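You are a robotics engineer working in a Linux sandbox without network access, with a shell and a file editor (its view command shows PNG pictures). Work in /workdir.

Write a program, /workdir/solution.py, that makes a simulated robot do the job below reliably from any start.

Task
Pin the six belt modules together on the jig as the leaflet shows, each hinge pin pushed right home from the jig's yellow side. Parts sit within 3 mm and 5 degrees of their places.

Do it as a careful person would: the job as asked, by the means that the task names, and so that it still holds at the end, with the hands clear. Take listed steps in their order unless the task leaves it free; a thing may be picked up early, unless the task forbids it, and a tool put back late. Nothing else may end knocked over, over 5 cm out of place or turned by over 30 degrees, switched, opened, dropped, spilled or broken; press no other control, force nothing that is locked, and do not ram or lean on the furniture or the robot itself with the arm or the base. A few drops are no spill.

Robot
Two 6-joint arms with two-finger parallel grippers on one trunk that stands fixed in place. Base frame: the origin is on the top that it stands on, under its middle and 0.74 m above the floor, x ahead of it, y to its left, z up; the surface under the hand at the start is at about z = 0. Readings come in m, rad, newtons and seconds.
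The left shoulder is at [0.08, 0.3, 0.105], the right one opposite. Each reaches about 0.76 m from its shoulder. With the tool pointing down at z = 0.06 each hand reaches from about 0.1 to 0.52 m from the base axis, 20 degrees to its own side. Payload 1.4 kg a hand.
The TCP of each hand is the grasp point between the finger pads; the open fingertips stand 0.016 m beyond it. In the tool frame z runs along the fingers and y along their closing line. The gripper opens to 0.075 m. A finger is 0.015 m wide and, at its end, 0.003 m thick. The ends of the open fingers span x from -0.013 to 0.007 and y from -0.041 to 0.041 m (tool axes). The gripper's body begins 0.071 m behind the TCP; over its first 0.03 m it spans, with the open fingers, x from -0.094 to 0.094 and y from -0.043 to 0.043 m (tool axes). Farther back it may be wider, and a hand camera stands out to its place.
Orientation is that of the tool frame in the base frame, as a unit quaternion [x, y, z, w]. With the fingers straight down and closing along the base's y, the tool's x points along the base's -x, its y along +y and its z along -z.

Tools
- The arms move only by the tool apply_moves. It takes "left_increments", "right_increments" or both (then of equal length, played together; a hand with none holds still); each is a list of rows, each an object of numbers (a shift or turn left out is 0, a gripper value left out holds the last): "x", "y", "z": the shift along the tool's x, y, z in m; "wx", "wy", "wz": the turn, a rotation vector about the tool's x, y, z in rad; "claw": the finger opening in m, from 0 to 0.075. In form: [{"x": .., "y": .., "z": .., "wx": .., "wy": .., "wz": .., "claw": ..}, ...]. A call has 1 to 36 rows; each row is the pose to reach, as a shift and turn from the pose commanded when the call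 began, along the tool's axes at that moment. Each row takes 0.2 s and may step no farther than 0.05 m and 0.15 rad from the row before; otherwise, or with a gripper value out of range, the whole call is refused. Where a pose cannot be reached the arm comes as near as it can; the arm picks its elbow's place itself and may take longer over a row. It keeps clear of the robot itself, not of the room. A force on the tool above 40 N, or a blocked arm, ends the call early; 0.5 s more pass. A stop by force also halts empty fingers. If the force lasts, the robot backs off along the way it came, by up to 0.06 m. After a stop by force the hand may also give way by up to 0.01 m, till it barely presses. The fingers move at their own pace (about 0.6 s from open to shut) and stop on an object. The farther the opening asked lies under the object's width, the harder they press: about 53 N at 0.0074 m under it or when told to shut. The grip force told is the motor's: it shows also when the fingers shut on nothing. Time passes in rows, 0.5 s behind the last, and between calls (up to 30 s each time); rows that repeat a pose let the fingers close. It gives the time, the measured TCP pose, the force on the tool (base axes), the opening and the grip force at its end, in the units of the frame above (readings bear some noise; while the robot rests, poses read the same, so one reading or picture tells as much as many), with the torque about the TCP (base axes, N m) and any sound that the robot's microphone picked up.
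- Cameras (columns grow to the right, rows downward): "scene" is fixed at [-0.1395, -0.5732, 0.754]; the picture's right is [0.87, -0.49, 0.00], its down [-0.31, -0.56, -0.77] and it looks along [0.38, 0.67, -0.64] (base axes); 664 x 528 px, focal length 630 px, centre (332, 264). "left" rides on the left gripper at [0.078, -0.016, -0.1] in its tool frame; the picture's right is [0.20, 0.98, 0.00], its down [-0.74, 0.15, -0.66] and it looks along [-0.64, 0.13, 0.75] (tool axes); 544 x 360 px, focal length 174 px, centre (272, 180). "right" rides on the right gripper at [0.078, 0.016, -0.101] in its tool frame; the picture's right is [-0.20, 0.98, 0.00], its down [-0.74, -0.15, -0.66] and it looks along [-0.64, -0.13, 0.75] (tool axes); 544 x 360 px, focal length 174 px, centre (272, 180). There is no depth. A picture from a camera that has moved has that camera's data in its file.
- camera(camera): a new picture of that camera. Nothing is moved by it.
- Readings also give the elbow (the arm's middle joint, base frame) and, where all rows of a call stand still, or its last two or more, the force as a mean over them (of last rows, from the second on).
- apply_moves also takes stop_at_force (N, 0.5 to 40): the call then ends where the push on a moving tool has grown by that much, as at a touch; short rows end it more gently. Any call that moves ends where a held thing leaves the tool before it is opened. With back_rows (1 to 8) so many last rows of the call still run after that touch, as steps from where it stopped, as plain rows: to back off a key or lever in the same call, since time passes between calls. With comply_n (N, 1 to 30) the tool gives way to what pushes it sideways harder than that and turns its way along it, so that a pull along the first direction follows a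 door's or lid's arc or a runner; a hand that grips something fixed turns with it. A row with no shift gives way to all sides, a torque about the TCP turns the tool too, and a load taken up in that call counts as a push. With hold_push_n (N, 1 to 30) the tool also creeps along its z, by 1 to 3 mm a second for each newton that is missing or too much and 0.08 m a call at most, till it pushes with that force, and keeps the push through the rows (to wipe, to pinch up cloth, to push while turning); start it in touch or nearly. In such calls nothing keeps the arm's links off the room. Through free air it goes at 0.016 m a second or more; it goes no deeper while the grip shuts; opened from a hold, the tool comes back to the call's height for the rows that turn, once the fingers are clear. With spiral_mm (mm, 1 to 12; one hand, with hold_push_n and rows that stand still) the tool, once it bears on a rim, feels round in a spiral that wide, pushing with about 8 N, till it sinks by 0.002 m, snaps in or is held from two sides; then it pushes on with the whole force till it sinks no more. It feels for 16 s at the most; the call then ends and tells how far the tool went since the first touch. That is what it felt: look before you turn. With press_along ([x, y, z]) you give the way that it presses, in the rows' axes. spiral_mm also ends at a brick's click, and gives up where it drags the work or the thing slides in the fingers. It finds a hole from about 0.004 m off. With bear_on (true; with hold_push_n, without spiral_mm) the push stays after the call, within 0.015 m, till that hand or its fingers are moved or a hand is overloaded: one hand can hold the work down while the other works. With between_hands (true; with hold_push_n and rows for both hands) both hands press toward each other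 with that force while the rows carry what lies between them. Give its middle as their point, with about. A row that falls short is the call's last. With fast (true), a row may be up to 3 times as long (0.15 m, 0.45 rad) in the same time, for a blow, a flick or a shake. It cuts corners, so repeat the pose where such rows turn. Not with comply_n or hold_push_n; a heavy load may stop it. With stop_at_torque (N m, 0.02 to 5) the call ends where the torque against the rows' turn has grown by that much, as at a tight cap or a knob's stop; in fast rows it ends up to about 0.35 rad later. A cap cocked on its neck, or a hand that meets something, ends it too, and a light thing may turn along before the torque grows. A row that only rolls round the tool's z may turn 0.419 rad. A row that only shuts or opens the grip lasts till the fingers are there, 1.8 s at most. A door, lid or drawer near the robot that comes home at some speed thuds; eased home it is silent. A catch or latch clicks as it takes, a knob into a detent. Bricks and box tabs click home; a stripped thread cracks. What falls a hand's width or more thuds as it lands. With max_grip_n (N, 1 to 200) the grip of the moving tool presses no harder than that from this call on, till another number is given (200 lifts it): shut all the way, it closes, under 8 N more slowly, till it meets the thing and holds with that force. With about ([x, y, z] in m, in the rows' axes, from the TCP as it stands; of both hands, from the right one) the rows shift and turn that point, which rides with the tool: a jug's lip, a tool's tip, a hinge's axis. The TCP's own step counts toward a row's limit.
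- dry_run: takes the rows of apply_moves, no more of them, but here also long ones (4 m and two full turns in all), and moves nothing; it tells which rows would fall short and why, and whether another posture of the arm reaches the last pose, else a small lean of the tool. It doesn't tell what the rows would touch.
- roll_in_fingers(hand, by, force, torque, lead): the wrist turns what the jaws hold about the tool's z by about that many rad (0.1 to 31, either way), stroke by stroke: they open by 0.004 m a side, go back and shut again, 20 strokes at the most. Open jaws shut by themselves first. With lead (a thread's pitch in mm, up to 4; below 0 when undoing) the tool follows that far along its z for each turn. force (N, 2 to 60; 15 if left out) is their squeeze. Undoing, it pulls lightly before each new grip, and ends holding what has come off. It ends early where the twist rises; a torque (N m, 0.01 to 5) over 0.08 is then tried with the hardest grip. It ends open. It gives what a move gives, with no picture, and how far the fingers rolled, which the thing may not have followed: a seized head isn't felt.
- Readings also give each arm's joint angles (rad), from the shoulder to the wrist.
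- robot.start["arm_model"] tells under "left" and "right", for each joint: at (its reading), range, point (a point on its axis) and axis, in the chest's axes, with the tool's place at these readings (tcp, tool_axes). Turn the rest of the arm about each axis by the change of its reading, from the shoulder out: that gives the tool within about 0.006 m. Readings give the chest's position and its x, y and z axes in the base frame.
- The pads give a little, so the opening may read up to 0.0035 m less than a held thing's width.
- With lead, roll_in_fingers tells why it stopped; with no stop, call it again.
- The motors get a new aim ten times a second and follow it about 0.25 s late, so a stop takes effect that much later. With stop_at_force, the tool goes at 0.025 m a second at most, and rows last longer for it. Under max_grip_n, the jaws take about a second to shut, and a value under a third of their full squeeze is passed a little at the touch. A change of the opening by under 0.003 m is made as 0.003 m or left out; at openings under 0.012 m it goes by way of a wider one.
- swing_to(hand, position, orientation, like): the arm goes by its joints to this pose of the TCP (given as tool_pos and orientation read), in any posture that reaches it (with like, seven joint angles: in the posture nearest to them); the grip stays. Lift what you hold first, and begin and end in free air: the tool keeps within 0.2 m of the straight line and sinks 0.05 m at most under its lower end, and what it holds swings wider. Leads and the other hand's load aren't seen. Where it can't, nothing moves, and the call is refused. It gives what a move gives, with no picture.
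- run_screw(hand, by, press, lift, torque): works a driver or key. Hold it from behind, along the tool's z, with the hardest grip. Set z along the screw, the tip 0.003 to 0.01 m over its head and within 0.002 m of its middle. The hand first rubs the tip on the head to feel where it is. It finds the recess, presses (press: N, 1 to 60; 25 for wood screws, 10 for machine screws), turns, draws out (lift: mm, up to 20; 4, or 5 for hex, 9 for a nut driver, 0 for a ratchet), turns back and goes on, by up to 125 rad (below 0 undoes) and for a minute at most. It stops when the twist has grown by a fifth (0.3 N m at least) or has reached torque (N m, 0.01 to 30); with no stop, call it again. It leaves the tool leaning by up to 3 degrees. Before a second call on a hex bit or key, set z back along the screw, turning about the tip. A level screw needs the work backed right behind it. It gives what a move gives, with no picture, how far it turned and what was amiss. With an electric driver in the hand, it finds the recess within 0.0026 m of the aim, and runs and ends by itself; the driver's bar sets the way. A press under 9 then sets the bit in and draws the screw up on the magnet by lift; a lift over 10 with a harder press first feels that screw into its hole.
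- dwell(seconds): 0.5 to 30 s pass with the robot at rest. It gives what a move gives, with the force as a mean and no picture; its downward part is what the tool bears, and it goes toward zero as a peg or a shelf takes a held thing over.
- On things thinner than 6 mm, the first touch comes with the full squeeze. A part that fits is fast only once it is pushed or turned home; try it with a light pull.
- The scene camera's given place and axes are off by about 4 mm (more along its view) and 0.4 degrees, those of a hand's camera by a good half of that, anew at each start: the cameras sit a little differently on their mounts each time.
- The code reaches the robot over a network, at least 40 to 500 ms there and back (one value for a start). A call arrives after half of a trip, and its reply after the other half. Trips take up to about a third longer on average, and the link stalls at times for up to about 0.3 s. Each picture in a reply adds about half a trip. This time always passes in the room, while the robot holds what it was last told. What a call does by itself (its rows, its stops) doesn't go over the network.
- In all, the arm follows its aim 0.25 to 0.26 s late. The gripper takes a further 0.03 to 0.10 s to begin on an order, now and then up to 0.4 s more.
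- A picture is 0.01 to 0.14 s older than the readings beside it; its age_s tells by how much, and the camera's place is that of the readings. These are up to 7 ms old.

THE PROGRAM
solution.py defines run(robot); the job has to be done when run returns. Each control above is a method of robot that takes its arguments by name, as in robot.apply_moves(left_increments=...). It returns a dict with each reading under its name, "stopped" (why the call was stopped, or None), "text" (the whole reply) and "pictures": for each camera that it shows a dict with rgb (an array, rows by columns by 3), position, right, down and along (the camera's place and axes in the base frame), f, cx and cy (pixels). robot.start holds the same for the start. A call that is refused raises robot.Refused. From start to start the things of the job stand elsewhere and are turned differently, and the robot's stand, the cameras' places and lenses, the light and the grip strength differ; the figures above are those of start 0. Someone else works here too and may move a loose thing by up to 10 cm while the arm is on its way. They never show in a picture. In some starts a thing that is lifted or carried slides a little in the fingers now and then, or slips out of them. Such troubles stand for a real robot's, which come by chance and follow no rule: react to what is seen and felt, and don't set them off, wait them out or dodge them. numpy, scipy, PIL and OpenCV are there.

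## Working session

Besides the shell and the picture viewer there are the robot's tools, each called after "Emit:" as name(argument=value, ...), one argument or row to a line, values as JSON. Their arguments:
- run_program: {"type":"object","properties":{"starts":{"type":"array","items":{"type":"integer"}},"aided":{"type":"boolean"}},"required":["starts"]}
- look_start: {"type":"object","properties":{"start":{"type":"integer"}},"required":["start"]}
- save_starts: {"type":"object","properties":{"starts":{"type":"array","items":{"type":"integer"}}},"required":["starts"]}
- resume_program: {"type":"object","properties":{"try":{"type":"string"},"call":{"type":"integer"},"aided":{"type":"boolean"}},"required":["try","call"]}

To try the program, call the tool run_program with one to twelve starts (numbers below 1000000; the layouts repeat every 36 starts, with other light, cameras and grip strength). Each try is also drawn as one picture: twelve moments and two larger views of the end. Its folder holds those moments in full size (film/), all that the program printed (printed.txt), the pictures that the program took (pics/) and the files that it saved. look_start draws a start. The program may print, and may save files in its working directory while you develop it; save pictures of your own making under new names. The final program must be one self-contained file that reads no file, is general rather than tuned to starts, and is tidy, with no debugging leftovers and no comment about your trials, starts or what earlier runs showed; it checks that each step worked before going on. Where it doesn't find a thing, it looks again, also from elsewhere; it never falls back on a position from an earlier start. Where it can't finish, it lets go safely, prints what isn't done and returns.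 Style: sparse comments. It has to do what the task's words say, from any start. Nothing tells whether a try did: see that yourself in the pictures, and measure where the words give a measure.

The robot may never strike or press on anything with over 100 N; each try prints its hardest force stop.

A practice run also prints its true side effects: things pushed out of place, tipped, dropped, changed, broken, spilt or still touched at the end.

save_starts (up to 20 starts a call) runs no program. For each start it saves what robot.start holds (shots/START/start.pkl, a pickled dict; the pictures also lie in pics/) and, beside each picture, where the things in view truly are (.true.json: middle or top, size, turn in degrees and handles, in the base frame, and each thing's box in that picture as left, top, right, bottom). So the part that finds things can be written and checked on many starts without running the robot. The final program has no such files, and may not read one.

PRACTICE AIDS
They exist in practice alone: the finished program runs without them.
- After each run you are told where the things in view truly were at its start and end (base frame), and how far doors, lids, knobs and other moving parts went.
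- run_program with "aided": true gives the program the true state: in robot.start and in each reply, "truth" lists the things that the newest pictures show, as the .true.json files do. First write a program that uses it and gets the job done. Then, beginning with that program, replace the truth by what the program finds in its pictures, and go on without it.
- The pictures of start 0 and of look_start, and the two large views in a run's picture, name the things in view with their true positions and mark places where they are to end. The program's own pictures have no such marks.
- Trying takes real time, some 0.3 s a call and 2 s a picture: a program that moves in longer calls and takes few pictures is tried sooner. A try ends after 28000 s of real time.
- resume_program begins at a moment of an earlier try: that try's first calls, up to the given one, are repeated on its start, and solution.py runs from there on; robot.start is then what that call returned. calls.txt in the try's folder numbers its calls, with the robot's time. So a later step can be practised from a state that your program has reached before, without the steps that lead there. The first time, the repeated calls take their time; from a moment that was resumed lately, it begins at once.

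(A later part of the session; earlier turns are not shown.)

View /workdir/runs/056_start11/pics/000_scene.png

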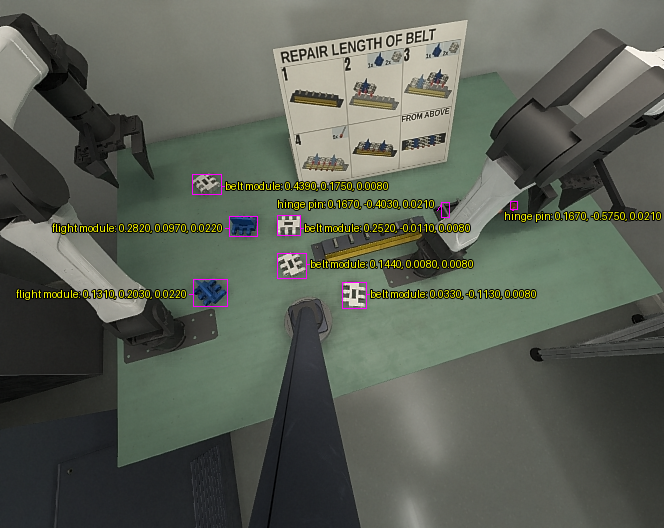

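View /workdir/runs/057_start14/pics/000_scene.png

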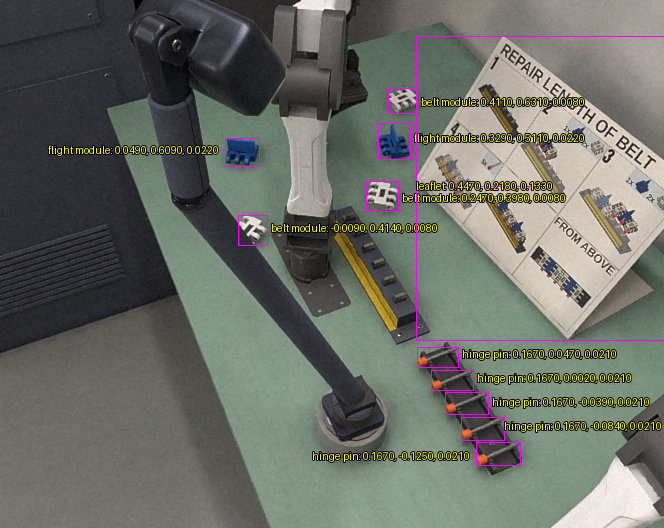

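```bash
cd /workdir && cat src/a_head.py src/h_plan.py
```

```text
import collections
import contextlib
import itertools

import cv2
import numpy as np
from scipy.optimize import least_squares
from scipy.spatial import ConvexHull
from scipy.spatial.transform import Rotation

X, Y, Z = np.eye(3)


# ---------------------------------------------------------------- poses

def rot(vector):
    return cv2.Rodrigues(np.asarray(vector, float))[0]


def rotvec(matrix):
    return Rotation.from_matrix(matrix).as_rotvec()


def pose(p=(0, 0, 0), R=np.eye(3)):
    T = np.eye(4)
    T[:3, :3], T[:3, 3] = R, p
    return T


def turned(vector):
    return pose(R=rot(vector))


def degrees(first, last, step):
    return np.radians(np.arange(first, last + 1, step))


def inv(T):
    return pose(-T[:3, :3].T @ T[:3, 3], T[:3, :3].T)


def carry(T, points):
    points = np.asarray(points)
    return points @ T[..., :3, :3].swapaxes(-1, -2) + (T[..., None, :3, 3] if points.ndim > 1 else T[..., :3, 3])


def nudged(T, step):
    return pose(T[:3, 3] + step[:3], rot(step[3:]) @ T[:3, :3])


def gap(A, B):
    """The shift and turn, in base axes, that take pose A to pose B."""
    return np.r_[B[:3, 3] - A[:3, 3], rotvec(B[:3, :3] @ A[:3, :3].T)]


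def skew(v):
    return np.array([[0, -v[2], v[1]], [v[2], 0, -v[0]], [-v[1], v[0], 0]])


def norm(v):
    return np.linalg.norm(v, axis=-1)


def unit(v):
    return v / np.maximum(norm(v), 1e-12)[..., None]


def dot(a, b):
    return (a * b).sum(-1)


# ---------------------------------------------------------------- ways to hold and to push

FINGERTIP = 14.5 * MM * Z
FINGER_RIM = skin(SHAPES["finger+"].solids[:1], .5 * MM)
ABOVE = 18 * MM                     # at this height over its seat a module clears its neighbours
LET_GO = np.array([22, 28, 31.5, 34.5, 38]) * MM    # how far from home a pin may be left
TIPPING = 36.5 * MM                 # farther out than this, it tips a module that isn't pinned on its other side


def holding(tip, yaw, tilt=0.0):
    """The tool's pose in a part's axes: the fingertip at a place, turned about the vertical, then about the pads' axis."""
    return pose(tip, rot(yaw * Z) @ DOWN @ rot(tilt * Y)) @ pose(-FINGERTIP)


def raised(T, height):
    return pose(height * Z) @ T


def drawn(T, distance):
    return T @ pose(-distance * Z)


def afloat(tools, height):
    """Lifts tool poses until the fingertips are this far above the table."""
    tips = np.vstack([(FINGER_RIM + 6 * MM * Y) * [1, side, 1] for side in (1, -1)])
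    lift = np.maximum(height - carry(tools, tips)[..., 2].min(-1), 0)
    return tools + np.multiply.outer(lift, pose(Z) - pose())


def hover(T):
    return drawn(raised(T, ABOVE), 40 * MM)


def pusher(yaw, half, slope, lean, roll):
    """Shut fingers behind a pin's head, by the half width and the slope of their leading side."""
    slant = max(slope - lean, 0)
    edge = pose([-PIN_HALF - 11 * MM * np.tan(slant), 0, -5 * MM], rot(-lean * Y))
    return turned(roll * X) @ edge @ holding(-half * X, yaw), 4 * slant ** 2 + .3 * (lean ** 2 + roll ** 2)


def pin_grip(yaw, tilt, depth, shaft=None):
    """On a pin's head, or on its shaft from a given point on; costly if the pads get little of it."""
    grip = holding(np.zeros(3), yaw, tilt)
    grip = raised(grip, -depth - carry(grip, FINGER_RIM)[:, 2].min())
    x, _, z = carry(grip, FINGER_RIM).T
    low, under = x[z < 2.5 * MM], x[z < -1 * MM]
    if shaft is None:
        shift = min(PIN_NECK - (2 if yaw else 3.5) * MM - low.max(), HEAD_MIDDLE - (under.min() + under.max()) / 2)
        under = np.clip(under + shift, -PIN_HALF, PIN_NECK)
    else:
        shift = max(shaft - low.min(), PIN_NECK + 2 * MM - x[z < 7 * MM].min())
    price = tilt ** 2 + 3 * ramp(np.ptp(under), 8 * MM, 2.5 * MM) ** 2 + .7 * (depth < 6 * MM) + (depth < 3.5 * MM)
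    price += 2 * (shaft is not None)
    return pose(shift * X) @ grip, price, 12 * MM if shaft is None else 5.4 * MM


def table_of(choices):
    return tuple(map(np.array, zip(*choices)))


def module_handling(kind):
    """A module is laid down flat; else on a slant from which it falls flat; else on its end; else overturned."""
    slants = ((X, (15, 30, 45, 60, 70), 3), (Y, (15, 30, 45, 55), 3), (Y, (90, 94, 98), 10), (X, [OVERTURNED[kind]], 35))
    leans = [(0 * X, 0)] + [(side * angle * axis, price + 3 * angle) for axis, angles, price in slants
                            for angle in np.radians(angles) for side in (1, -1)]
    return Handling(*table_of((holding([0, 0, -2.5 * MM], yaw, tilt), 2 * tilt ** 2 + abs(np.cos(yaw)), 55.2 * MM)
                              for yaw in degrees(0, 270, 90) for tilt in degrees(-48, 48, 6)),
                    *table_of((turned(yaw * Z), 3 * bool(yaw)) for yaw in degrees(-12, 12, 12)), [71 * MM],
                    *table_of((resting(kind, turn), price) for turn, price in leans), degrees(0, 300, 60))


# Grips with their prices and widths, turns of the part under the hand, openings to come with, and ways to be laid down.
Handling = collections.namedtuple("Handling", "grips prices widths turns turn_prices openings leans lean_prices yaws")
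PIN = Handling(*table_of(pin_grip(yaw, tilt, *np.array(where) * MM) for where in ([7.5], [5], [6, -11], [3.8, -16], [3.2, -8])
                         for yaw, most in ((0, 24), (np.pi, 40)) for tilt in degrees(-40, most, 8)),
               *table_of((turned(roll * X), 1.5 * roll ** 2 + 9 * roll ** 4) for roll in degrees(-60, 60, 20)),
               [24 * MM, 18 * MM, 13 * MM],
               *table_of((pose([PIN_HALF, 0, 2.2 * MM], rot((PIN_SLOPE + lean) * Y)) @ pose(-PIN_HALF * X), 5.7 * lean)
                         for lean in degrees(0, 60, 20)),
               degrees(0, 315, 45))
HANDLING = {WHITE: module_handling(WHITE), BLUE: module_handling(BLUE), ORANGE: PIN}
FLIPS = np.array([pose(), turned(np.pi * Z)])
ROLLS = table_of((turned(roll * X), .5 * roll ** 2) for roll in degrees(-70, 70, 10))
PUSHERS = table_of(pusher(yaw, half * MM, slope, lean, roll) for lean in degrees(-30, 40, 10) for roll in degrees(-75, 75, 15)
                   for yaw, half, slope in ((0, 5.8, .73), (np.pi / 2, 2.7, .17), (np.pi, 6, 0), (-np.pi / 2, 2.7, .17)))
OUTLOOKS = table_of((turned(yaw * Z) @ pose(R=DOWN @ rot(tilt * Y)) @ pose([-.02, 0, -.12]), tilt ** 2)
                    for yaw in degrees(0, 330, 30) for tilt in degrees(-40, 40, 20))


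# ---------------------------------------------------------------- choosing among them

def cheapest(costs):
    return costs.min(), np.unravel_index(costs.argmin(), costs.shape)


def upturn(part):
    """Takes grips meant for an upright part to the way it lies."""
    return pose(R=STANCES[part.kind][stance(part)][:3, :3].T)


def letting_go(tools):
    return (drawn(tools, 14 * MM), 18 * MM), (tools, 18 * MM), (tools, 5 * MM)


class Ways:
    """The ways (arm, variant, grip) to pass a row of stations (tool poses, opening), and how awkward each is."""

    def __init__(self, scene, stations, extra, ignore=()):
        self.scene, self.stations, self.rehearsed = scene, stations, set()
        self.costs = np.array([self.rate(arm, ignore) for arm in scene.arms]) + extra if stations else extra

    def rate(self, arm, ignore):
        qs = np.array([joints_for(arm.hand, tools.reshape(-1, 4, 4)) for tools, _ in self.stations])
        spare = np.minimum(slack(qs - arm.bias.value), np.nan_to_num(qs[..., 2]) - .36).min(0)
        good = spare > .025
        room = np.ones((3, len(good)))
        for q, (_, width) in zip(qs[::-1], self.stations[::-1]):
            if good.any():
                room[:, good] = np.minimum(arm.room(q[good], width, ignore=ignore, alone=True), room[:, good])
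                good &= (room.T > [2 * MM, .3 * MM, 3 * MM]).all(1)
        stretch = ramp(np.nan_to_num(qs[..., 2]).min(0), 1.1, .4)
        squeeze = ramp(room[[0, 1, 2, 2]].T, np.array([.025, .003, .035, .013]), 0) ** 2 @ [3, 1.5, 3, 12]
        cost = 2 * ramp(spare, .15, 0) ** 2 + stretch ** 2 + squeeze
        return np.where(good, cost, np.inf).reshape(self.stations[0][0].shape[:2])

    def works(self, way):
        """Whether there is a route to the first station; if not, the way is struck out."""
        if self.stations and way not in self.rehearsed:
            self.rehearsed.add(way)
            arm, (tools, width) = self.scene.arms[way[0]], self.stations[0]
            self.scene.make_way(arm)
            try:
                arm.route(arm.posture(tools[way[1:]]), width, [0])
            except Trouble:
                self.costs[way] = np.inf
                log('   refused', arm.hand, way[1:])
        return np.isfinite(self.costs[way])


def settle(chains, patience=80):
    """The cheapest chain of legs that works, as (cost, chain, ways). The Ways of one leg share arm and grip."""
    def choice(chain):
        total, picks = len(chain) - 1, []
        for leg in chain:
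            cost, (a, k) = cheapest(sum(ways.costs.min(1) for ways in leg))
            total += cost
            picks += [(a, ways.costs[a, :, k].argmin(), k) for ways in leg]
        return total, chain, picks

    for _ in range(patience * bool(chains)):
        cost, chain, picks = min(map(choice, chains), key=lambda found: found[0])
        if np.isinf(cost):
            break
        if all(ways.works(way) for ways, way in zip(sum(chain, []), picks)):
            return cost, chain, picks
    return np.inf, None, None


Plan = collections.namedtuple("Plan", "part arm opening turn grip width variant site")


class Planner:
    def __init__(self, scene):
        self.scene, self.rng, self.unrest = scene, np.random.default_rng(0), 0.0

    def ways(self, stations, extra=0.0, ignore=()):
        ways = Ways(self.scene, stations, extra, ignore)
        ways.costs += self.unrest * self.rng.random(ways.costs.shape[::2])[:, None]
        return ways

    def single(self, stations, extra, ignore=()):
        """The best (cost, arm, number) among tool poses, the nearer to where the arm stands the better."""
        ways = self.ways([(tools[None], width) for tools, width in stations], extra, ignore)
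        for costs, arm in zip(ways.costs, self.scene.arms):
            costs += .08 * np.nan_to_num(norm(joints_for(arm.hand, stations[0][0]) - arm.q))
        cost, _, picks = settle([[[ways]]])
        return (cost, self.scene.arms[picks[0][0]], picks[0][2]) if picks else (cost, None, None)

    def at_rest(self, part, tools, extra=0.0, opening=None):
        """Ways to take or leave a part with the tool at these poses (variant, grip)."""
        handling = HANDLING[part.kind]
        wide, shut = opening or handling.openings[0], handling.widths.max() - MM
        return self.ways([(hover(tools), wide), (raised(tools, ABOVE), wide), (tools, shut), (tools, wide)], extra, [part])

    def taking(self, part):
        """Ways to pick a part up; in a tight place, with a narrower opening and off its middle."""
        handling, found = HANDLING[part.kind], []
        for tight, opening in enumerate(handling.openings):
            asides = np.array([0, 2.2, -2.2][:3 if tight else 1]) * MM
            turns = np.concatenate([handling.turns @ pose(aside * Y) for aside in asides])
            play = (opening - handling.widths) / 2 - np.repeat(abs(asides), len(handling.turns))[:, None]
            prices = handling.prices + np.tile(handling.turn_prices, len(asides))[:, None] + 2 * tight + 2 * ramp(play, 3 * MM, MM)
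            tools = (part.pose @ upturn(part) @ turns)[:, None] @ handling.grips
            square = abs((upturn(part) @ handling.grips)[:, 2, 1]) < .1
            found.append(self.at_rest(part, tools, np.where(square & (play > MM), prices, np.inf), opening))
            if part.parent or found[-1].costs.min() < 4:
                break
        return min(found, key=lambda ways: ways.costs.min())

    def pushing(self, number, out, pins=()):
        home, behind = (self.scene.hinge(number, d) @ PUSHERS[0] for d in (0, out + 4 * MM))
        return self.single([(raised(behind, ABOVE), 0), (behind, 0), (home, 0)], PUSHERS[1], pins)

    def feeding(self, number, grips, prices):
        """Ways to start a pin into its hinge; the variants are where it is let go and how the hand is rolled."""
        tools = ROLLS[0][:, None] @ grips
        front = np.concatenate([self.scene.hinge(number, self.scene.run_up(number)) @ tools] * len(LET_GO))
        end = np.concatenate([self.scene.hinge(number, out) @ tools for out in LET_GO])
        stations = [(raised(front, ABOVE), 12 * MM), (front, 12 * MM), *letting_go(end)]
        return self.ways(stations, (prices[:, None] + ROLLS[1]).reshape(-1, 1))

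    def righting(self, pin, number):
        """A grip on a pin that droops from its hinge, from which it can be fed on."""
        holds, wide = PIN.turns[:, None] @ PIN.grips, PIN.openings[0]
        tools, end = pin.pose @ holds, self.scene.hinge(number, LET_GO[1]) @ holds
        stations = [(hover(tools), wide), (tools, wide), *letting_go(end)]
        _, _, picks = settle([[[self.ways(stations, PIN.prices + PIN.turn_prices[:, None], [pin])]]])
        if not picks:
            raise NoWay("no hand can get at a drooping pin")
        a, turn, k = picks[0]
        log('RIGHT', self.scene.arms[a].hand, turn, k)
        return Plan(pin, self.scene.arms[a], wide, PIN.turns[turn], PIN.grips[k], PIN.widths[k], None, None)

    def clearings(self, part):
        """Free places on the table among the things of the job, the nearest to the jig first."""
        scene = self.scene
        spots = np.array([(x, scene.jig.place[1] + y, 12 * MM) for x in np.arange(.15, .56, .05) for y in np.arange(-.48, .5, .06)])
        spots = spots[(scene.elbow_room(spots, part) > .06) & (norm(spots - BASES[:, None]).min(0) > .13)]
        return spots[np.argsort(norm(spots - scene.jig.place) - np.minimum(norm(spots - BASES[:, None]).min(0), .25))]

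    def sites(self, part, spots):
        return [level(*spot[:2], 0, yaw) for spot in spots for yaw in HANDLING[part.kind].yaws]

    def laying(self, part, site, grips):
        """Ways to lay a part down: flat, or on a slant if it has swung in the fingers or was taken toppled."""
        awry = len(grips) == 1 if part.kind == ORANGE else grips[:, 2, 2].max() > -.6
        handling, some = HANDLING[part.kind], slice(None if awry else 1)
        return self.at_rest(part, afloat(site @ handling.leans[some, None] @ grips, 3 * MM), handling.lean_prices[some, None])

    def resting_place(self, part):
        """Where and on which slant the hand that holds a part can lay it down."""
        holding = Ways(self.scene, [], self.holder(part))
        sites = {self.laying(part, site, inv(part.value)[None]): site for site in self.sites(part, self.clearings(part)[:20])}
        _, chain, picks = settle([[[holding, ways]] for ways in sites])
        if not chain:
            raise NoWay("there is no place to lay a part down")
        return sites[chain[0][1]], picks[1][1]

    def holder(self, part):
        return np.where([[[arm is part.parent]] for arm in self.scene.arms], 0, np.inf)

    def carry_plan(self, parts, giving, regrip):
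        """Which hand takes which part how: straight to its place, or else to the table for another grip."""
        arms, handling = self.scene.arms, HANDLING[parts[0].kind]
        held = [part for part in parts if part.parent in arms]
        toppled = [part for part in parts if stance(part)][:1]
        if held:
            grips = inv(held[0].value)[None]
            takings = {held[0]: Ways(self.scene, [], self.holder(held[0]))}
        elif toppled:
            grips, takings, regrip = upturn(toppled[0]) @ handling.grips, {toppled[0]: self.taking(toppled[0])}, toppled
        else:
            grips, takings = handling.grips, {part: self.taking(part) for part in parts}
        takings = {part: ways for part, ways in takings.items() if np.isfinite(ways.costs).any()}
        onward = giving(handling.grips) if takings and (regrip or not held) else None
        direct = giving(grips) if held else onward
        chains = [[[ways, direct]] for part, ways in takings.items() if part not in regrip]
        cost, chain, picks = settle(chains)
        sites = {}
        if takings and cost > 4:
            part, taking = min(takings.items(), key=lambda item: item[1].costs.min())
            onward, spots = onward or giving(handling.grips), self.clearings(part)
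            for batch in np.array_split(spots, len(spots) // 5 + 1):
                for site in self.sites(part, batch):
                    putting = self.laying(part, site, grips)
                    if np.isfinite(putting.costs.min(1) + taking.costs.min(1)).any():
                        retaking = self.at_rest(part, site @ handling.leans[:1, None] @ handling.grips, handling.prices)
                        chains.append([[taking, putting], [retaking, onward]])
                        sites[putting] = site
                cost, chain, picks = settle(chains)
                if chain:
                    break
        if not chain:
            raise NoWay("no hand can bring a part to its place")
        (a, turn, k), (_, variant, _) = picks[:2]
        part, site = next(part for part, ways in takings.items() if ways is chain[0][0]), sites.get(chain[0][1])
        log('PLAN', part.kind, part.place * 1e3, arms[a].hand, round(cost, 2), 'turn', turn, 'grip', k, 'open', chain[0][0].stations and chain[0][0].stations[-1][1], 'variant', variant, 'rest', None if site is None else site[:3, 3] * 1e3, [tuple(map(int, p)) for p in picks[2:]])
        if held:
            return Plan(part, arms[a], None, None, None, None, variant, site)
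        tools, opening = chain[0][0].stations[-1]
        turn = inv(part.pose) @ tools[turn, k] @ inv(grips[k])
        return Plan(part, arms[a], opening, turn, grips[k], handling.widths[k], variant, site)
```

```bash
cd /workdir && cat src/i_job.py
```

```text
# ---------------------------------------------------------------- the job

HOME = .9 * MM      # how far out a pin may seem to stand; twice that once it has had three pushes
PATIENCE = 10       # attempts at one step; each step that gets done gives the others two more
PADS = pose(FINGERTIP - 5 * MM * Z)


def squared(T, axis):
    """A part's pose in the hand after the pads have centred it and pressed one of its axes into line."""
    turn = np.cross(T[:3, axis], Y * np.sign(T[1, axis]))
    return pose(T[:3, 3] * [1, 0, 1], rot(turn) @ T[:3, :3])


class Job:
    def __init__(self, robot):
        self.scene = Scene(robot)
        self.planner = Planner(self.scene)
        self.arms, self.jig, self.rack = self.scene.arms, self.scene.jig, self.scene.rack
        self.pushes = collections.Counter()
        self.unsure = set()     # parts whose pose between the pads is not to be trusted

    def travel(self, arm, T, claw=None):
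        self.scene.make_way(arm)
        arm.travel(T, claw)

    # -- looking

    def look(self, arm, needed=None):
        """Takes a picture and fits the fixtures in view, a body that has to be seen and the load."""
        scene = self.scene
        view = scene.view(arm)
        for body in dict.fromkeys((self.jig, self.rack, needed or self.jig)):
            if body is needed:
                self.follow(view, body)
            elif scene.shown(view, body) > .3:
                scene.fit(view, body)
        if needed is self.jig:
            self.check_belt(view)
        if arm.load:
            self.check_load(arm, view)
        return view

    def follow(self, view, body):
        """Fits a body that has to be seen; a poor fit is tried again with more doubt."""
        scene, prior = self.scene, self.scene.save()
        score = scene.fit(view, body, .45)
        if score < .62:
            first = scene.save()
            scene.restore(prior)
            if body.kind in HANDLING:
                body.doubt(by_table(body.pose, spread(4 * MM, 0, 0, .1)))
            else:
                view.camera.parent.play.doubt(2 * PLAY)
            if not scene.fit(view, body, max(.45, score + .06), 1000):
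                scene.restore(first)
                if not score:
                    body.present = body.kind not in HANDLING
                    raise Trouble("something is not where it was")

    def check_belt(self, view):
        scene = self.scene
        for module in scene.modules:
            if module.present and module.parent is self.jig and scene.shown(view, module) > .6 and scene.matches(view, module) < .3:
                module.present = False
                raise Trouble("a module is gone from its peg")

    def check_load(self, arm, view):
        """Follows a part that has slid or swung between the pads."""
        scene, load = self.scene, arm.load
        if arm.width < MM:
            raise Trouble("a part slipped out of the fingers")
        if scene.screened(view, load) > .3:
            return
        is_pin, across = load.kind == ORANGE, abs(load.value[1, :3])
        least, sigma = .35 if is_pin else .5, np.r_[4 * MM * (1 - across), .15 * across]
        marks = np.array([HEAD_MIDDLE * X, PIN_NECK * X]) if is_pin else load.shape.corners
        saved, before = scene.save(), view.project(carry(load.pose, marks))
        stayed = scene.fit(view, load, 0, 0)
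        scene.restore(saved)
        load.doubt(sigma)
        found = scene.fit(view, load, least, 800)
        slid = norm(view.project(carry(load.pose, marks)) - before).mean()
        log('   load', round(stayed, 2), round(found, 2), round(slid, 2))
        if found:
            unmoved = slid < 2.2 or found < stayed + .15 * is_pin
        else:
            unmoved = not is_pin and scene.matches(view, load) > .45
        if unmoved:
            scene.restore(saved)
            if not is_pin:
                scene.fit(view, load, least, 0)
            return
        if not found:
            guesses = [(view, PADS @ turned(swing * Y) @ inv(PADS) @ load.value) for swing in degrees(-60, 60, 15)]
            scene.best(load, guesses, sigma * [.5, .5, .5, 1, 1, 1], least)
            log('   swung', gap(saved[1][scene.unknowns.index(load)]['value'], load.value) * 1e3)
        if load not in self.unsure and (is_pin or not found or slid > 6):
            self.unsure.add(load)
            raise Trouble("a part is not in the fingers as it was")

    def aim(self, arm, target, body, tolerance, turn=.012, point=np.zeros(3)):
        """Brings a point of the tool to where it is at a pose that depends on what is seen."""
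        for _ in range(6):
            arm.slide(target(), settle=True)
            view = self.look(arm, body)
            miss = gap(arm.pose @ pose(point), target() @ pose(point))
            log('   miss', miss * 1e3)
            if (abs(miss[:3]) < tolerance).all() and norm(miss[3:]) < turn:
                break
        return view

    def approach(self, arm, target, claw):
        """Goes to a pose by the jig; a hand that comes from afar first takes its bearings from further back."""
        if norm(gap(arm.pose, target())[:3]) > .1 and arm.reaches(hover(target())):
            self.travel(arm, hover(target()), claw)
            self.look(arm, self.jig)
            log('   bearings', gap(arm.pose, hover(target())) * 1e3)
        self.travel(arm, target(), claw)
        self.look(arm, self.jig)
        log('   approached', gap(arm.pose, target()) * 1e3)
        if norm(gap(arm.pose, target())[:3]) > 6 * MM:
            self.aim(arm, target, self.jig, 3 * MM, .04)

    def observe(self, place, earlier=()):
        """A hand's picture of a place from close by, from another side than the earlier eyes."""
        tools, prices = pose(place) @ OUTLOOKS[0], OUTLOOKS[1]
        for eye in earlier:
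            prices = prices + 3 * ramp(norm(carry(tools, MOUNT[:3, 3]) - eye), .14, .04)
        _, arm, k = self.planner.single([(tools, OPEN)], prices)
        if arm is None:
            raise Trouble("no hand can look there")
        self.travel(arm, tools[k], None if arm.load else OPEN)
        return self.look(arm)

    # -- taking and leaving

    def take(self, plan):
        part, arm = plan.part, plan.arm
        anchor, is_pin = part.parent or part, part.kind == ORANGE

        def tool():
            return part.pose @ plan.turn @ plan.grip

        def check(view):
            if part.parent and self.scene.matches(view, part) < .5:
                part.present = False
                raise Trouble("a pin is not where it was")

        if not part.parent:
            part.doubt(by_table(part.pose, spread(2 * MM, 0, 0, .02)))
        self.travel(arm, hover(tool()), plan.opening)
        view = self.look(arm, anchor)
        check(view)
        if part in self.scene.strayed:
            self.check_stance(view, part)
        if not part.parent and arm.room(arm.posture(tool())[None], plan.opening, ignore=[part])[:2].min() < -3 * MM:
            raise Trouble("a part lies where this grip has no room")
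        if is_pin:
            check(self.aim(arm, lambda: drawn(tool(), 18 * MM), anchor, 1.5 * MM, .02))
        else:
            self.aim(arm, lambda: raised(tool(), ABOVE), anchor, 3 * MM, .04)
        arm.slide(tool(), speed=.03 if is_pin else .06)
        short = norm(arm.trim(tool(), .8 * MM if is_pin else 1.5 * MM, 3))
        if short > 5 * MM:
            part.present = False
            raise Trouble("the fingers met something beside a part")
        if is_pin:
            view = self.look(arm, part.parent)
            check(view)
            if not part.parent:
                self.scene.fit(view, part, .5)
        log('   at part', gap(arm.pose, tool()) * 1e3)
        self.close_on(part, arm, plan)

    def check_stance(self, view, module):
        saved, before = self.scene.save(), stance(module)
        self.scene.spot_module(module, view, module.place * [1, 1, 0] + MODULE_HALF_HEIGHT * Z)
        if stance(module) != before:
            raise Trouble("a module lies another way up than it seemed")
        self.scene.restore(saved)

    def close_on(self, part, arm, plan):
        before, axis = arm.pose, abs(plan.grip[:2, 1]).argmax()
        sigma = np.r_[1.5 * MM - 1.1 * MM * np.eye(3)[axis], .006 + .024 * np.eye(3)[axis]]
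        askew = part.kind != ORANGE and plan.turn[0, 0] < .99
        if part.kind == ORANGE:
            sigma = [.8 * MM, .2 * MM, .8 * MM, 0, .01, .004]
        arm.grip(0.0)
        log('   width', arm.width)
        if not -3.8 * MM < arm.width - plan.width < 5 * MM * askew:
            part.present = False
            raise Trouble("the fingers did not close on the part")
        self.unsure.discard(part)
        propped = part.kind == ORANGE and not part.parent and part.place[2] > 5.5 * MM
        if askew or propped:
            self.unsure.add(part)
        part.put(squared(inv(nudged(before, gap(before, arm.pose) / 2)) @ part.pose @ plan.turn, axis), sigma, arm)

    def release(self, arm, part, T, sigma, parent=None):
        here = arm.pose
        part.put(T, sigma, parent)
        self.unsure.discard(part)
        arm.grip(min(arm.width + 14 * MM, 68 * MM))
        arm.withdraw(raised(here, ABOVE), hover(here))

    def set_down(self, arm, part, site, lean):
        leans = HANDLING[part.kind].leans
        self.travel(arm, hover(site @ leans[lean] @ inv(part.value)))
        self.look(arm)
        tool = afloat(raised(site @ leans[lean] @ inv(part.value), -MM), .5 * MM)
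        arm.slide(raised(tool, ABOVE), tool, speed=.04)
        arm.trim(tool, [1, 1, MM], 2)
        self.release(arm, part, site @ leans[0], [3 * MM, 5 * MM, .1 * MM, .001, .002, .08])
        if lean and part.kind != ORANGE:
            part.present = False
            self.examine(part.place)

    def free_hands(self, but=()):
        for arm in self.arms:
            if arm.load and arm.load not in but:
                self.set_down(arm, arm.load, *self.planner.resting_place(arm.load))

    def bring(self, parts, giving):
        """Takes one of the parts in hand; gives the plan, or None if the part needs another grip."""
        self.free_hands(parts)
        plan = self.planner.carry_plan(parts, giving, self.unsure)
        if plan.part.parent is not plan.arm:
            self.take(plan)
            plan.arm.withdraw(raised(plan.arm.pose, ABOVE), hover(plan.arm.pose))
            self.look(plan.arm)
        if plan.site is not None:
            self.set_down(plan.arm, plan.part, plan.site, plan.variant)
        elif plan.part not in self.unsure:
            return plan

    # -- modules

    def place_module(self, number):
        loose = [m for m in self.scene.modules if m.kind == BELT[number] and m.present and m.parent is not self.jig]
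        if not loose:
            raise Trouble("no module of this kind is to be seen")
        goals = self.jig.pose @ seat(number) @ FLIPS
        plan = self.bring(loose, lambda grips: self.planner.at_rest(loose[0], goals[:, None] @ grips))
        if plan:
            self.seat_module(plan.arm, plan.part, number, FLIPS[plan.variant])
            if all(module.parent is self.jig for module in self.scene.modules):
                self.inspect()

    def seat_module(self, arm, module, number, flip):
        def target(height, aside=0.0):
            return self.jig.pose @ pose([aside, 0, height]) @ seat(number) @ flip @ inv(module.value)

        higher = raised(hover(target(0)), 25 * MM)
        self.travel(arm, higher if arm.reaches(higher) else hover(target(0)))
        self.look(arm, self.jig)
        for aside in np.array([0, 0, .8, -.8]) * MM:
            self.aim(arm, lambda: target(ABOVE, aside), self.jig, np.array([.45, .7, 1.2]) * MM)
            for height in (8 * MM, -1.5 * MM):
                arm.slide(target(height, aside), speed=.02)
                short = -arm.trim(target(height, aside), [1, 1, 2.7 * MM], 2)[2]
                log('   seat', height, gap(arm.pose, target(height)) * 1e3)
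                if short > 4 * MM:
                    break
            else:
                self.release(arm, module, seat(number), SEATED, self.jig)
                return self.check_seat(self.look(arm, self.jig), module, number)
            arm.slide(target(ABOVE, aside))
            module.doubt(spread(MM, MM, .015, .015))
            arm.play.doubt(2 * PLAY)
            self.look(arm, self.jig)
        self.unsure.add(module)
        raise Trouble("a module does not go down on its peg")

    def check_seat(self, view, module, number):
        saved = self.scene.save()
        module.doubt(spread(2 * MM, 3 * MM, .08, .05))
        found = self.scene.fit(view, module, .5, 600)
        off = gap(seat(number), module.value)
        log('   seated', found, off * 1e3)
        pinned = any(self.scene.on_jig(self.scene.pins, y) for y in HINGES if abs(y - PEGS[number]) < .03)
        if not pinned and (norm(off[:3]) > 5 * MM or norm(off[3:]) > .125):
            module.put(module.pose, spread(MM, MM, .03, .03))
            raise Trouble("a module does not sit on its peg")
        self.scene.restore(saved)
        if not found:
            module.present = False
            raise Trouble("a module is gone from its peg")

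    # -- pins

    def pin_hinge(self, number):
        scene, planner = self.scene, self.planner
        pin = scene.on_jig(scene.pins, HINGES[number])
        if pin is None:
            loose = [p for p in scene.pins if p.present and p.parent is not self.jig]
            if not loose:
                raise Trouble("no pin is to be seen")
            prices = np.array([3 * ((out - LET_GO[0]) / (13 * MM)) ** 3 + planner.pushing(number, out)[0] / 2 for out in LET_GO])
            if number == 0 or not scene.on_jig(scene.pins, HINGES[number - 1]):
                prices[LET_GO > TIPPING] = np.inf
            plan = self.bring(loose, lambda grips: planner.feeding(number, grips, prices))
            if not plan:
                return
            pin, (depth, roll) = plan.part, divmod(plan.variant, len(ROLLS[0]))
            self.feed_pin(plan.arm, pin, number, ROLLS[0][roll], LET_GO[depth])
        else:
            self.free_hands()
            if norm(scene.stray(pin, number)) > 7 * MM:
                self.right_pin(pin, number)
        self.push_pin(pin, number)

    def feeder(self, pin, number, roll, aside=0.0):
        """The tool's pose as a function of how far out a held pin is."""
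        return lambda out: raised(self.scene.hinge(number, out), aside) @ roll @ inv(pin.value)

    def feed_pin(self, arm, pin, number, roll, depth):
        start = self.scene.run_up(number)
        self.travel(arm, self.feeder(pin, number, roll, ABOVE)(start))
        self.look(arm, self.jig)
        for aside in np.array([0, 0, 1.8, -1.8]) * MM:
            target = self.feeder(pin, number, roll, aside)
            tip = carry(pin.value, PIN_HALF * X)
            self.aim(arm, lambda: target(start), self.jig, np.array([1.5, .7, .7]) * MM, .015, tip)
            if self.drive_pin(arm, pin, number, target, depth):
                return
            if pin in self.unsure or arm.width < MM:
                break
        self.unsure.add(pin)
        raise Trouble("a pin does not find its hole")

    def right_pin(self, pin, number):
        plan, out = self.planner.righting(pin, number), self.scene.out(pin, number)
        pin.doubt([3 * MM, 2 * MM, 3 * MM, 0, .05, .03])
        self.take(plan)
        target = self.feeder(pin, number, plan.turn)
        with contextlib.suppress(Trouble):
            plan.arm.slide(target(out), speed=.015)
            self.look(plan.arm, self.jig)
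        if not self.drive_pin(plan.arm, pin, number, target, min(LET_GO[1], out - MM)):
            raise Trouble("a pin does not go further in")

    def drive_pin(self, arm, pin, number, target, depth):
        """Feeds a held pin along its hinge and lets go. Where it sticks too early, it is drawn out again."""
        scene, inward = self.scene, self.jig.pose[:3, 0]
        with contextlib.suppress(Trouble):
            for _ in range(3):
                start = scene.out(pin, number)
                for out in np.linspace(start, depth, max(round((start - depth) / (4 * MM)), 1) + 1)[1:]:
                    arm.inch(target(out))
                    if out + 3 * MM < scene.out(pin, number) < ENTRY - 8 * MM:
                        arm.press(target(out), 3 * inward)
                    log('   fed', round(out * 1e3), gap(pin.pose @ pose(PIN_HALF * X), scene.hinge(number, out) @ pose(PIN_HALF * X))[:3] * 1e3)
                    if scene.out(pin, number) > out + 4 * MM:
                        break
                self.look(arm, self.jig)
                log('   fed to', scene.out(pin, number) * 1e3)
                if not max(depth + .5 * MM, 33 * MM) < scene.out(pin, number) < 42 * MM:
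                    break
        if scene.out(pin, number) > max(TIPPING, depth + 2 * MM) or not all(module.present for module in scene.modules):
            with contextlib.suppress(Trouble):
                arm.slide(pose((scene.out(pin, number) - scene.run_up(number)) * inward) @ arm.pose, speed=.03)
        if arm.width < MM or scene.out(pin, number) > ENTRY - 6 * MM:
            return False
        here = arm.pose
        scene.hang(pin, number, scene.out(pin, number))
        self.unsure.discard(pin)
        arm.grip(max(arm.width + 8 * MM, 14 * MM))
        arm.withdraw(drawn(here, 14 * MM), raised(drawn(here, 14 * MM), 20 * MM))
        self.check_pin(self.look(arm, self.jig), pin, number)
        return True

    def check_pin(self, view, pin, number):
        """Measures how far a pin stands out of its hinge."""
        scene = self.scene
        pin.doubt([3 * MM, 0, 0, 0, 0, 0])
        scene.fit(view, pin, .3, 400)
        log('   pin out', scene.out(pin, number) * 1e3, scene.matches(view, pin), scene.stray(pin, number) * 1e3)
        if scene.matches(view, pin) < .5:
            pin.present = False
            raise Trouble("a pin is not in its hinge")

    def push_pin(self, pin, number):
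        scene = self.scene
        cost, arm, k = self.planner.pushing(number, scene.out(pin, number), [pin])
        if arm is None:
            raise NoWay("no hand can get behind a pin")
        log('PUSH', number, arm.hand, round(cost, 2), 'lean', k // 44 * 10 - 30, 'roll', k // 4 % 11 * 15 - 75, 'yaw', k % 4 * 90)
        start = max(scene.out(pin, number), MM) + 4 * MM

        def tool(out):
            return pose(scene.stray(pin, number) * min(out / (start - 4 * MM), 1) ** 2) @ scene.hinge(number, out) @ PUSHERS[0][k]

        self.approach(arm, lambda: raised(tool(start), ABOVE), 0.0)
        self.aim(arm, lambda: tool(start), self.jig, 1.2 * MM, .03)
        for out in np.linspace(start, 0, int(start / (4 * MM)) + 2)[1:]:
            arm.inch(tool(out))
        log('   pushed', gap(arm.pose, tool(0)) * 1e3)
        arm.press(arm.pose, min(8 + 3 * self.pushes[pin], 17) * self.jig.pose[:3, 0])
        self.pushes[pin] += 1
        out = max(gap(arm.pose, tool(0))[:3] @ self.jig.pose[:3, 0], 0)
        scene.hang(pin, number, out)
        pin.doubt([out / 2, 0, 0, 0, 0, 0])
        back = tool(out + 5 * MM)
        arm.withdraw(back, raised(back, ABOVE))
        with contextlib.suppress(Trouble):
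            arm.withdraw(raised(back, 2 * ABOVE))
            arm.grip(45 * MM)
        self.check_pin(self.look(arm, self.jig), pin, number)
        if not self.is_home(pin, number):
            raise Trouble("a pin does not go home")

    def is_home(self, pin, number):
        return self.scene.out(pin, number) < HOME * (1 if self.pushes[pin] < 3 else 2)

    # -- the whole

    def todo(self):
        """The open steps, in the leaflet's order; pins only once all modules are on."""
        scene = self.scene
        steps = [(f"module {n + 1} is not on the jig", self.place_module, n)
                 for n, y in enumerate(PEGS) if not scene.on_jig(scene.modules, y)]
        unfinished = bool(steps)
        for n in np.argsort([norm(carry(self.jig.pose, y * Y) - BASES).min() for y in HINGES]):
            pin = scene.on_jig(scene.pins, HINGES[n])
            if unfinished or pin is None or not self.is_home(pin, n):
                steps.append((f"pin {n + 1} is not home", None if unfinished else self.pin_hinge, n))
        return steps

    def inspect(self):
        """Looks over every module on the jig and every pin in it."""
        scene = self.scene
        for numbers in ((0, 1), (2, 3), (4, 5)):
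            view = self.observe(carry(self.jig.pose, seat(numbers[0])[:3, 3] - [.01, HINGES[1] / 2, 0]))
            for n in numbers:
                if module := scene.on_jig(scene.modules, PEGS[n]):
                    self.check_seat(view, module, n)
                if n < len(HINGES) and (pin := scene.on_jig(scene.pins, HINGES[n])):
                    self.check_pin(view, pin, n)

    def back_off(self, arm):
        """Takes a hand out of the work: straight up if it can, else along the fingers or away from the robot."""
        for way in (Z, Z, -arm.pose[:3, 2], Z + X / 2):
            if arm.pose[2, 3] > .085:
                return
            with contextlib.suppress(Trouble):
                if not arm.load and MM < arm.width < OPEN - 4 * MM:
                    arm.grip(min(arm.width + 9 * MM, OPEN))
                cramped = arm.room(arm.q[None], arm.width)[2, 0] < 12 * MM
                free = pose(4 * MM * X) @ arm.pose if cramped else drawn(arm.pose, 10 * MM)
                arm.withdraw(free, pose(way * (.095 - free[2, 3]) / max(way[2], .5)) @ free)

    def recover(self):
        for arm in self.arms:
            if (part := arm.load) and arm.width < MM:
                self.unsure.discard(part)
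                part.put(part.pose, np.zeros(6))
                part.present = False
            self.back_off(arm)
        self.search()

    def examine(self, place):
        views = [self.observe(place)]
        if any(not pin.present for pin in self.scene.pins):
            views += [self.observe(place, [views[0].camera.place]), self.scene.view()]
        self.scene.survey(views)

    def search(self):
        """Looks for whatever has gone astray: first where it last was, then all around."""
        scene = self.scene
        for part in scene.lost:
            if part.kind in HANDLING and part.place.any() and not part.present:
                with contextlib.suppress(Trouble):
                    self.examine(part.place * [1, 1, .3])
        for headings, reach in (((1.25, .5, -.25, -1.), 0.0), ((-.8, -1.4), 0.0), ((1.6, .9, .1, -.6, -1.4), .3)):
            if scene.lost:
                views = scene.look_around(headings, reach)
                for _, eye, ray in scene.stray_heads(views)[:2]:
                    if any(not pin.present for pin in scene.pins) and self.rack.present:
                        scene.now()
                        with contextlib.suppress(Trouble):
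                            self.examine(eye + ray * (.02 - eye[2]) / ray[2])
                scene.now()

    def start(self):
        for arm in self.arms:
            arm.go([arm.q - [0, .15, 0, 0, 0, 0], lookout(arm.q[0])])
        self.search()
        if not (self.jig.present and self.rack.present):
            raise Trouble("the jig or the pin rack is not to be seen")

    def work(self):
        self.start()
        attempts, failures, fewest = collections.Counter(), collections.Counter(), len(self.todo())

        def doable():
            return [(name, step, number) for name, step, number in self.todo() if step and attempts[name] < PATIENCE]

        while True:
            if len(self.todo()) < fewest:
                fewest = len(self.todo())
                for name in attempts:
                    attempts[name] = min(attempts[name], PATIENCE - 2)
            name, step, number = (doable() or [("the belt is not checked", None, None)])[0]
            checkpoint(self, name)
            attempts[name] += 1
            self.planner.unrest = .4 * failures[name]
            try:
                if step:
                    step(number)
                elif attempts[name] > 3:
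                    break
                else:
                    self.inspect()
                    if not doable():
                        break
            except Trouble as why:
                log('TROUBLE', name, why)
                print(f"Setback while {name}: {why}.")
                failures[name] += 1
                attempts[name] += 4 * isinstance(why, NoWay)
                with contextlib.suppress(Trouble):
                    self.recover()
                    if failures[name] == 3:
                        self.inspect()

    def finish(self):
        """Lays down whatever is still held, takes the hands away and tells what is left undone."""
        for arm in self.arms:
            with contextlib.suppress(Trouble):
                self.back_off(arm)
                if arm.load:
                    self.set_down(arm, arm.load, *self.planner.resting_place(arm.load))
            with contextlib.suppress(Trouble):
                arm.park()
        left = [name for name, _, _ in self.todo()]
        print("Not done: " + "; ".join(left) if left else "The belt is pinned.")
```

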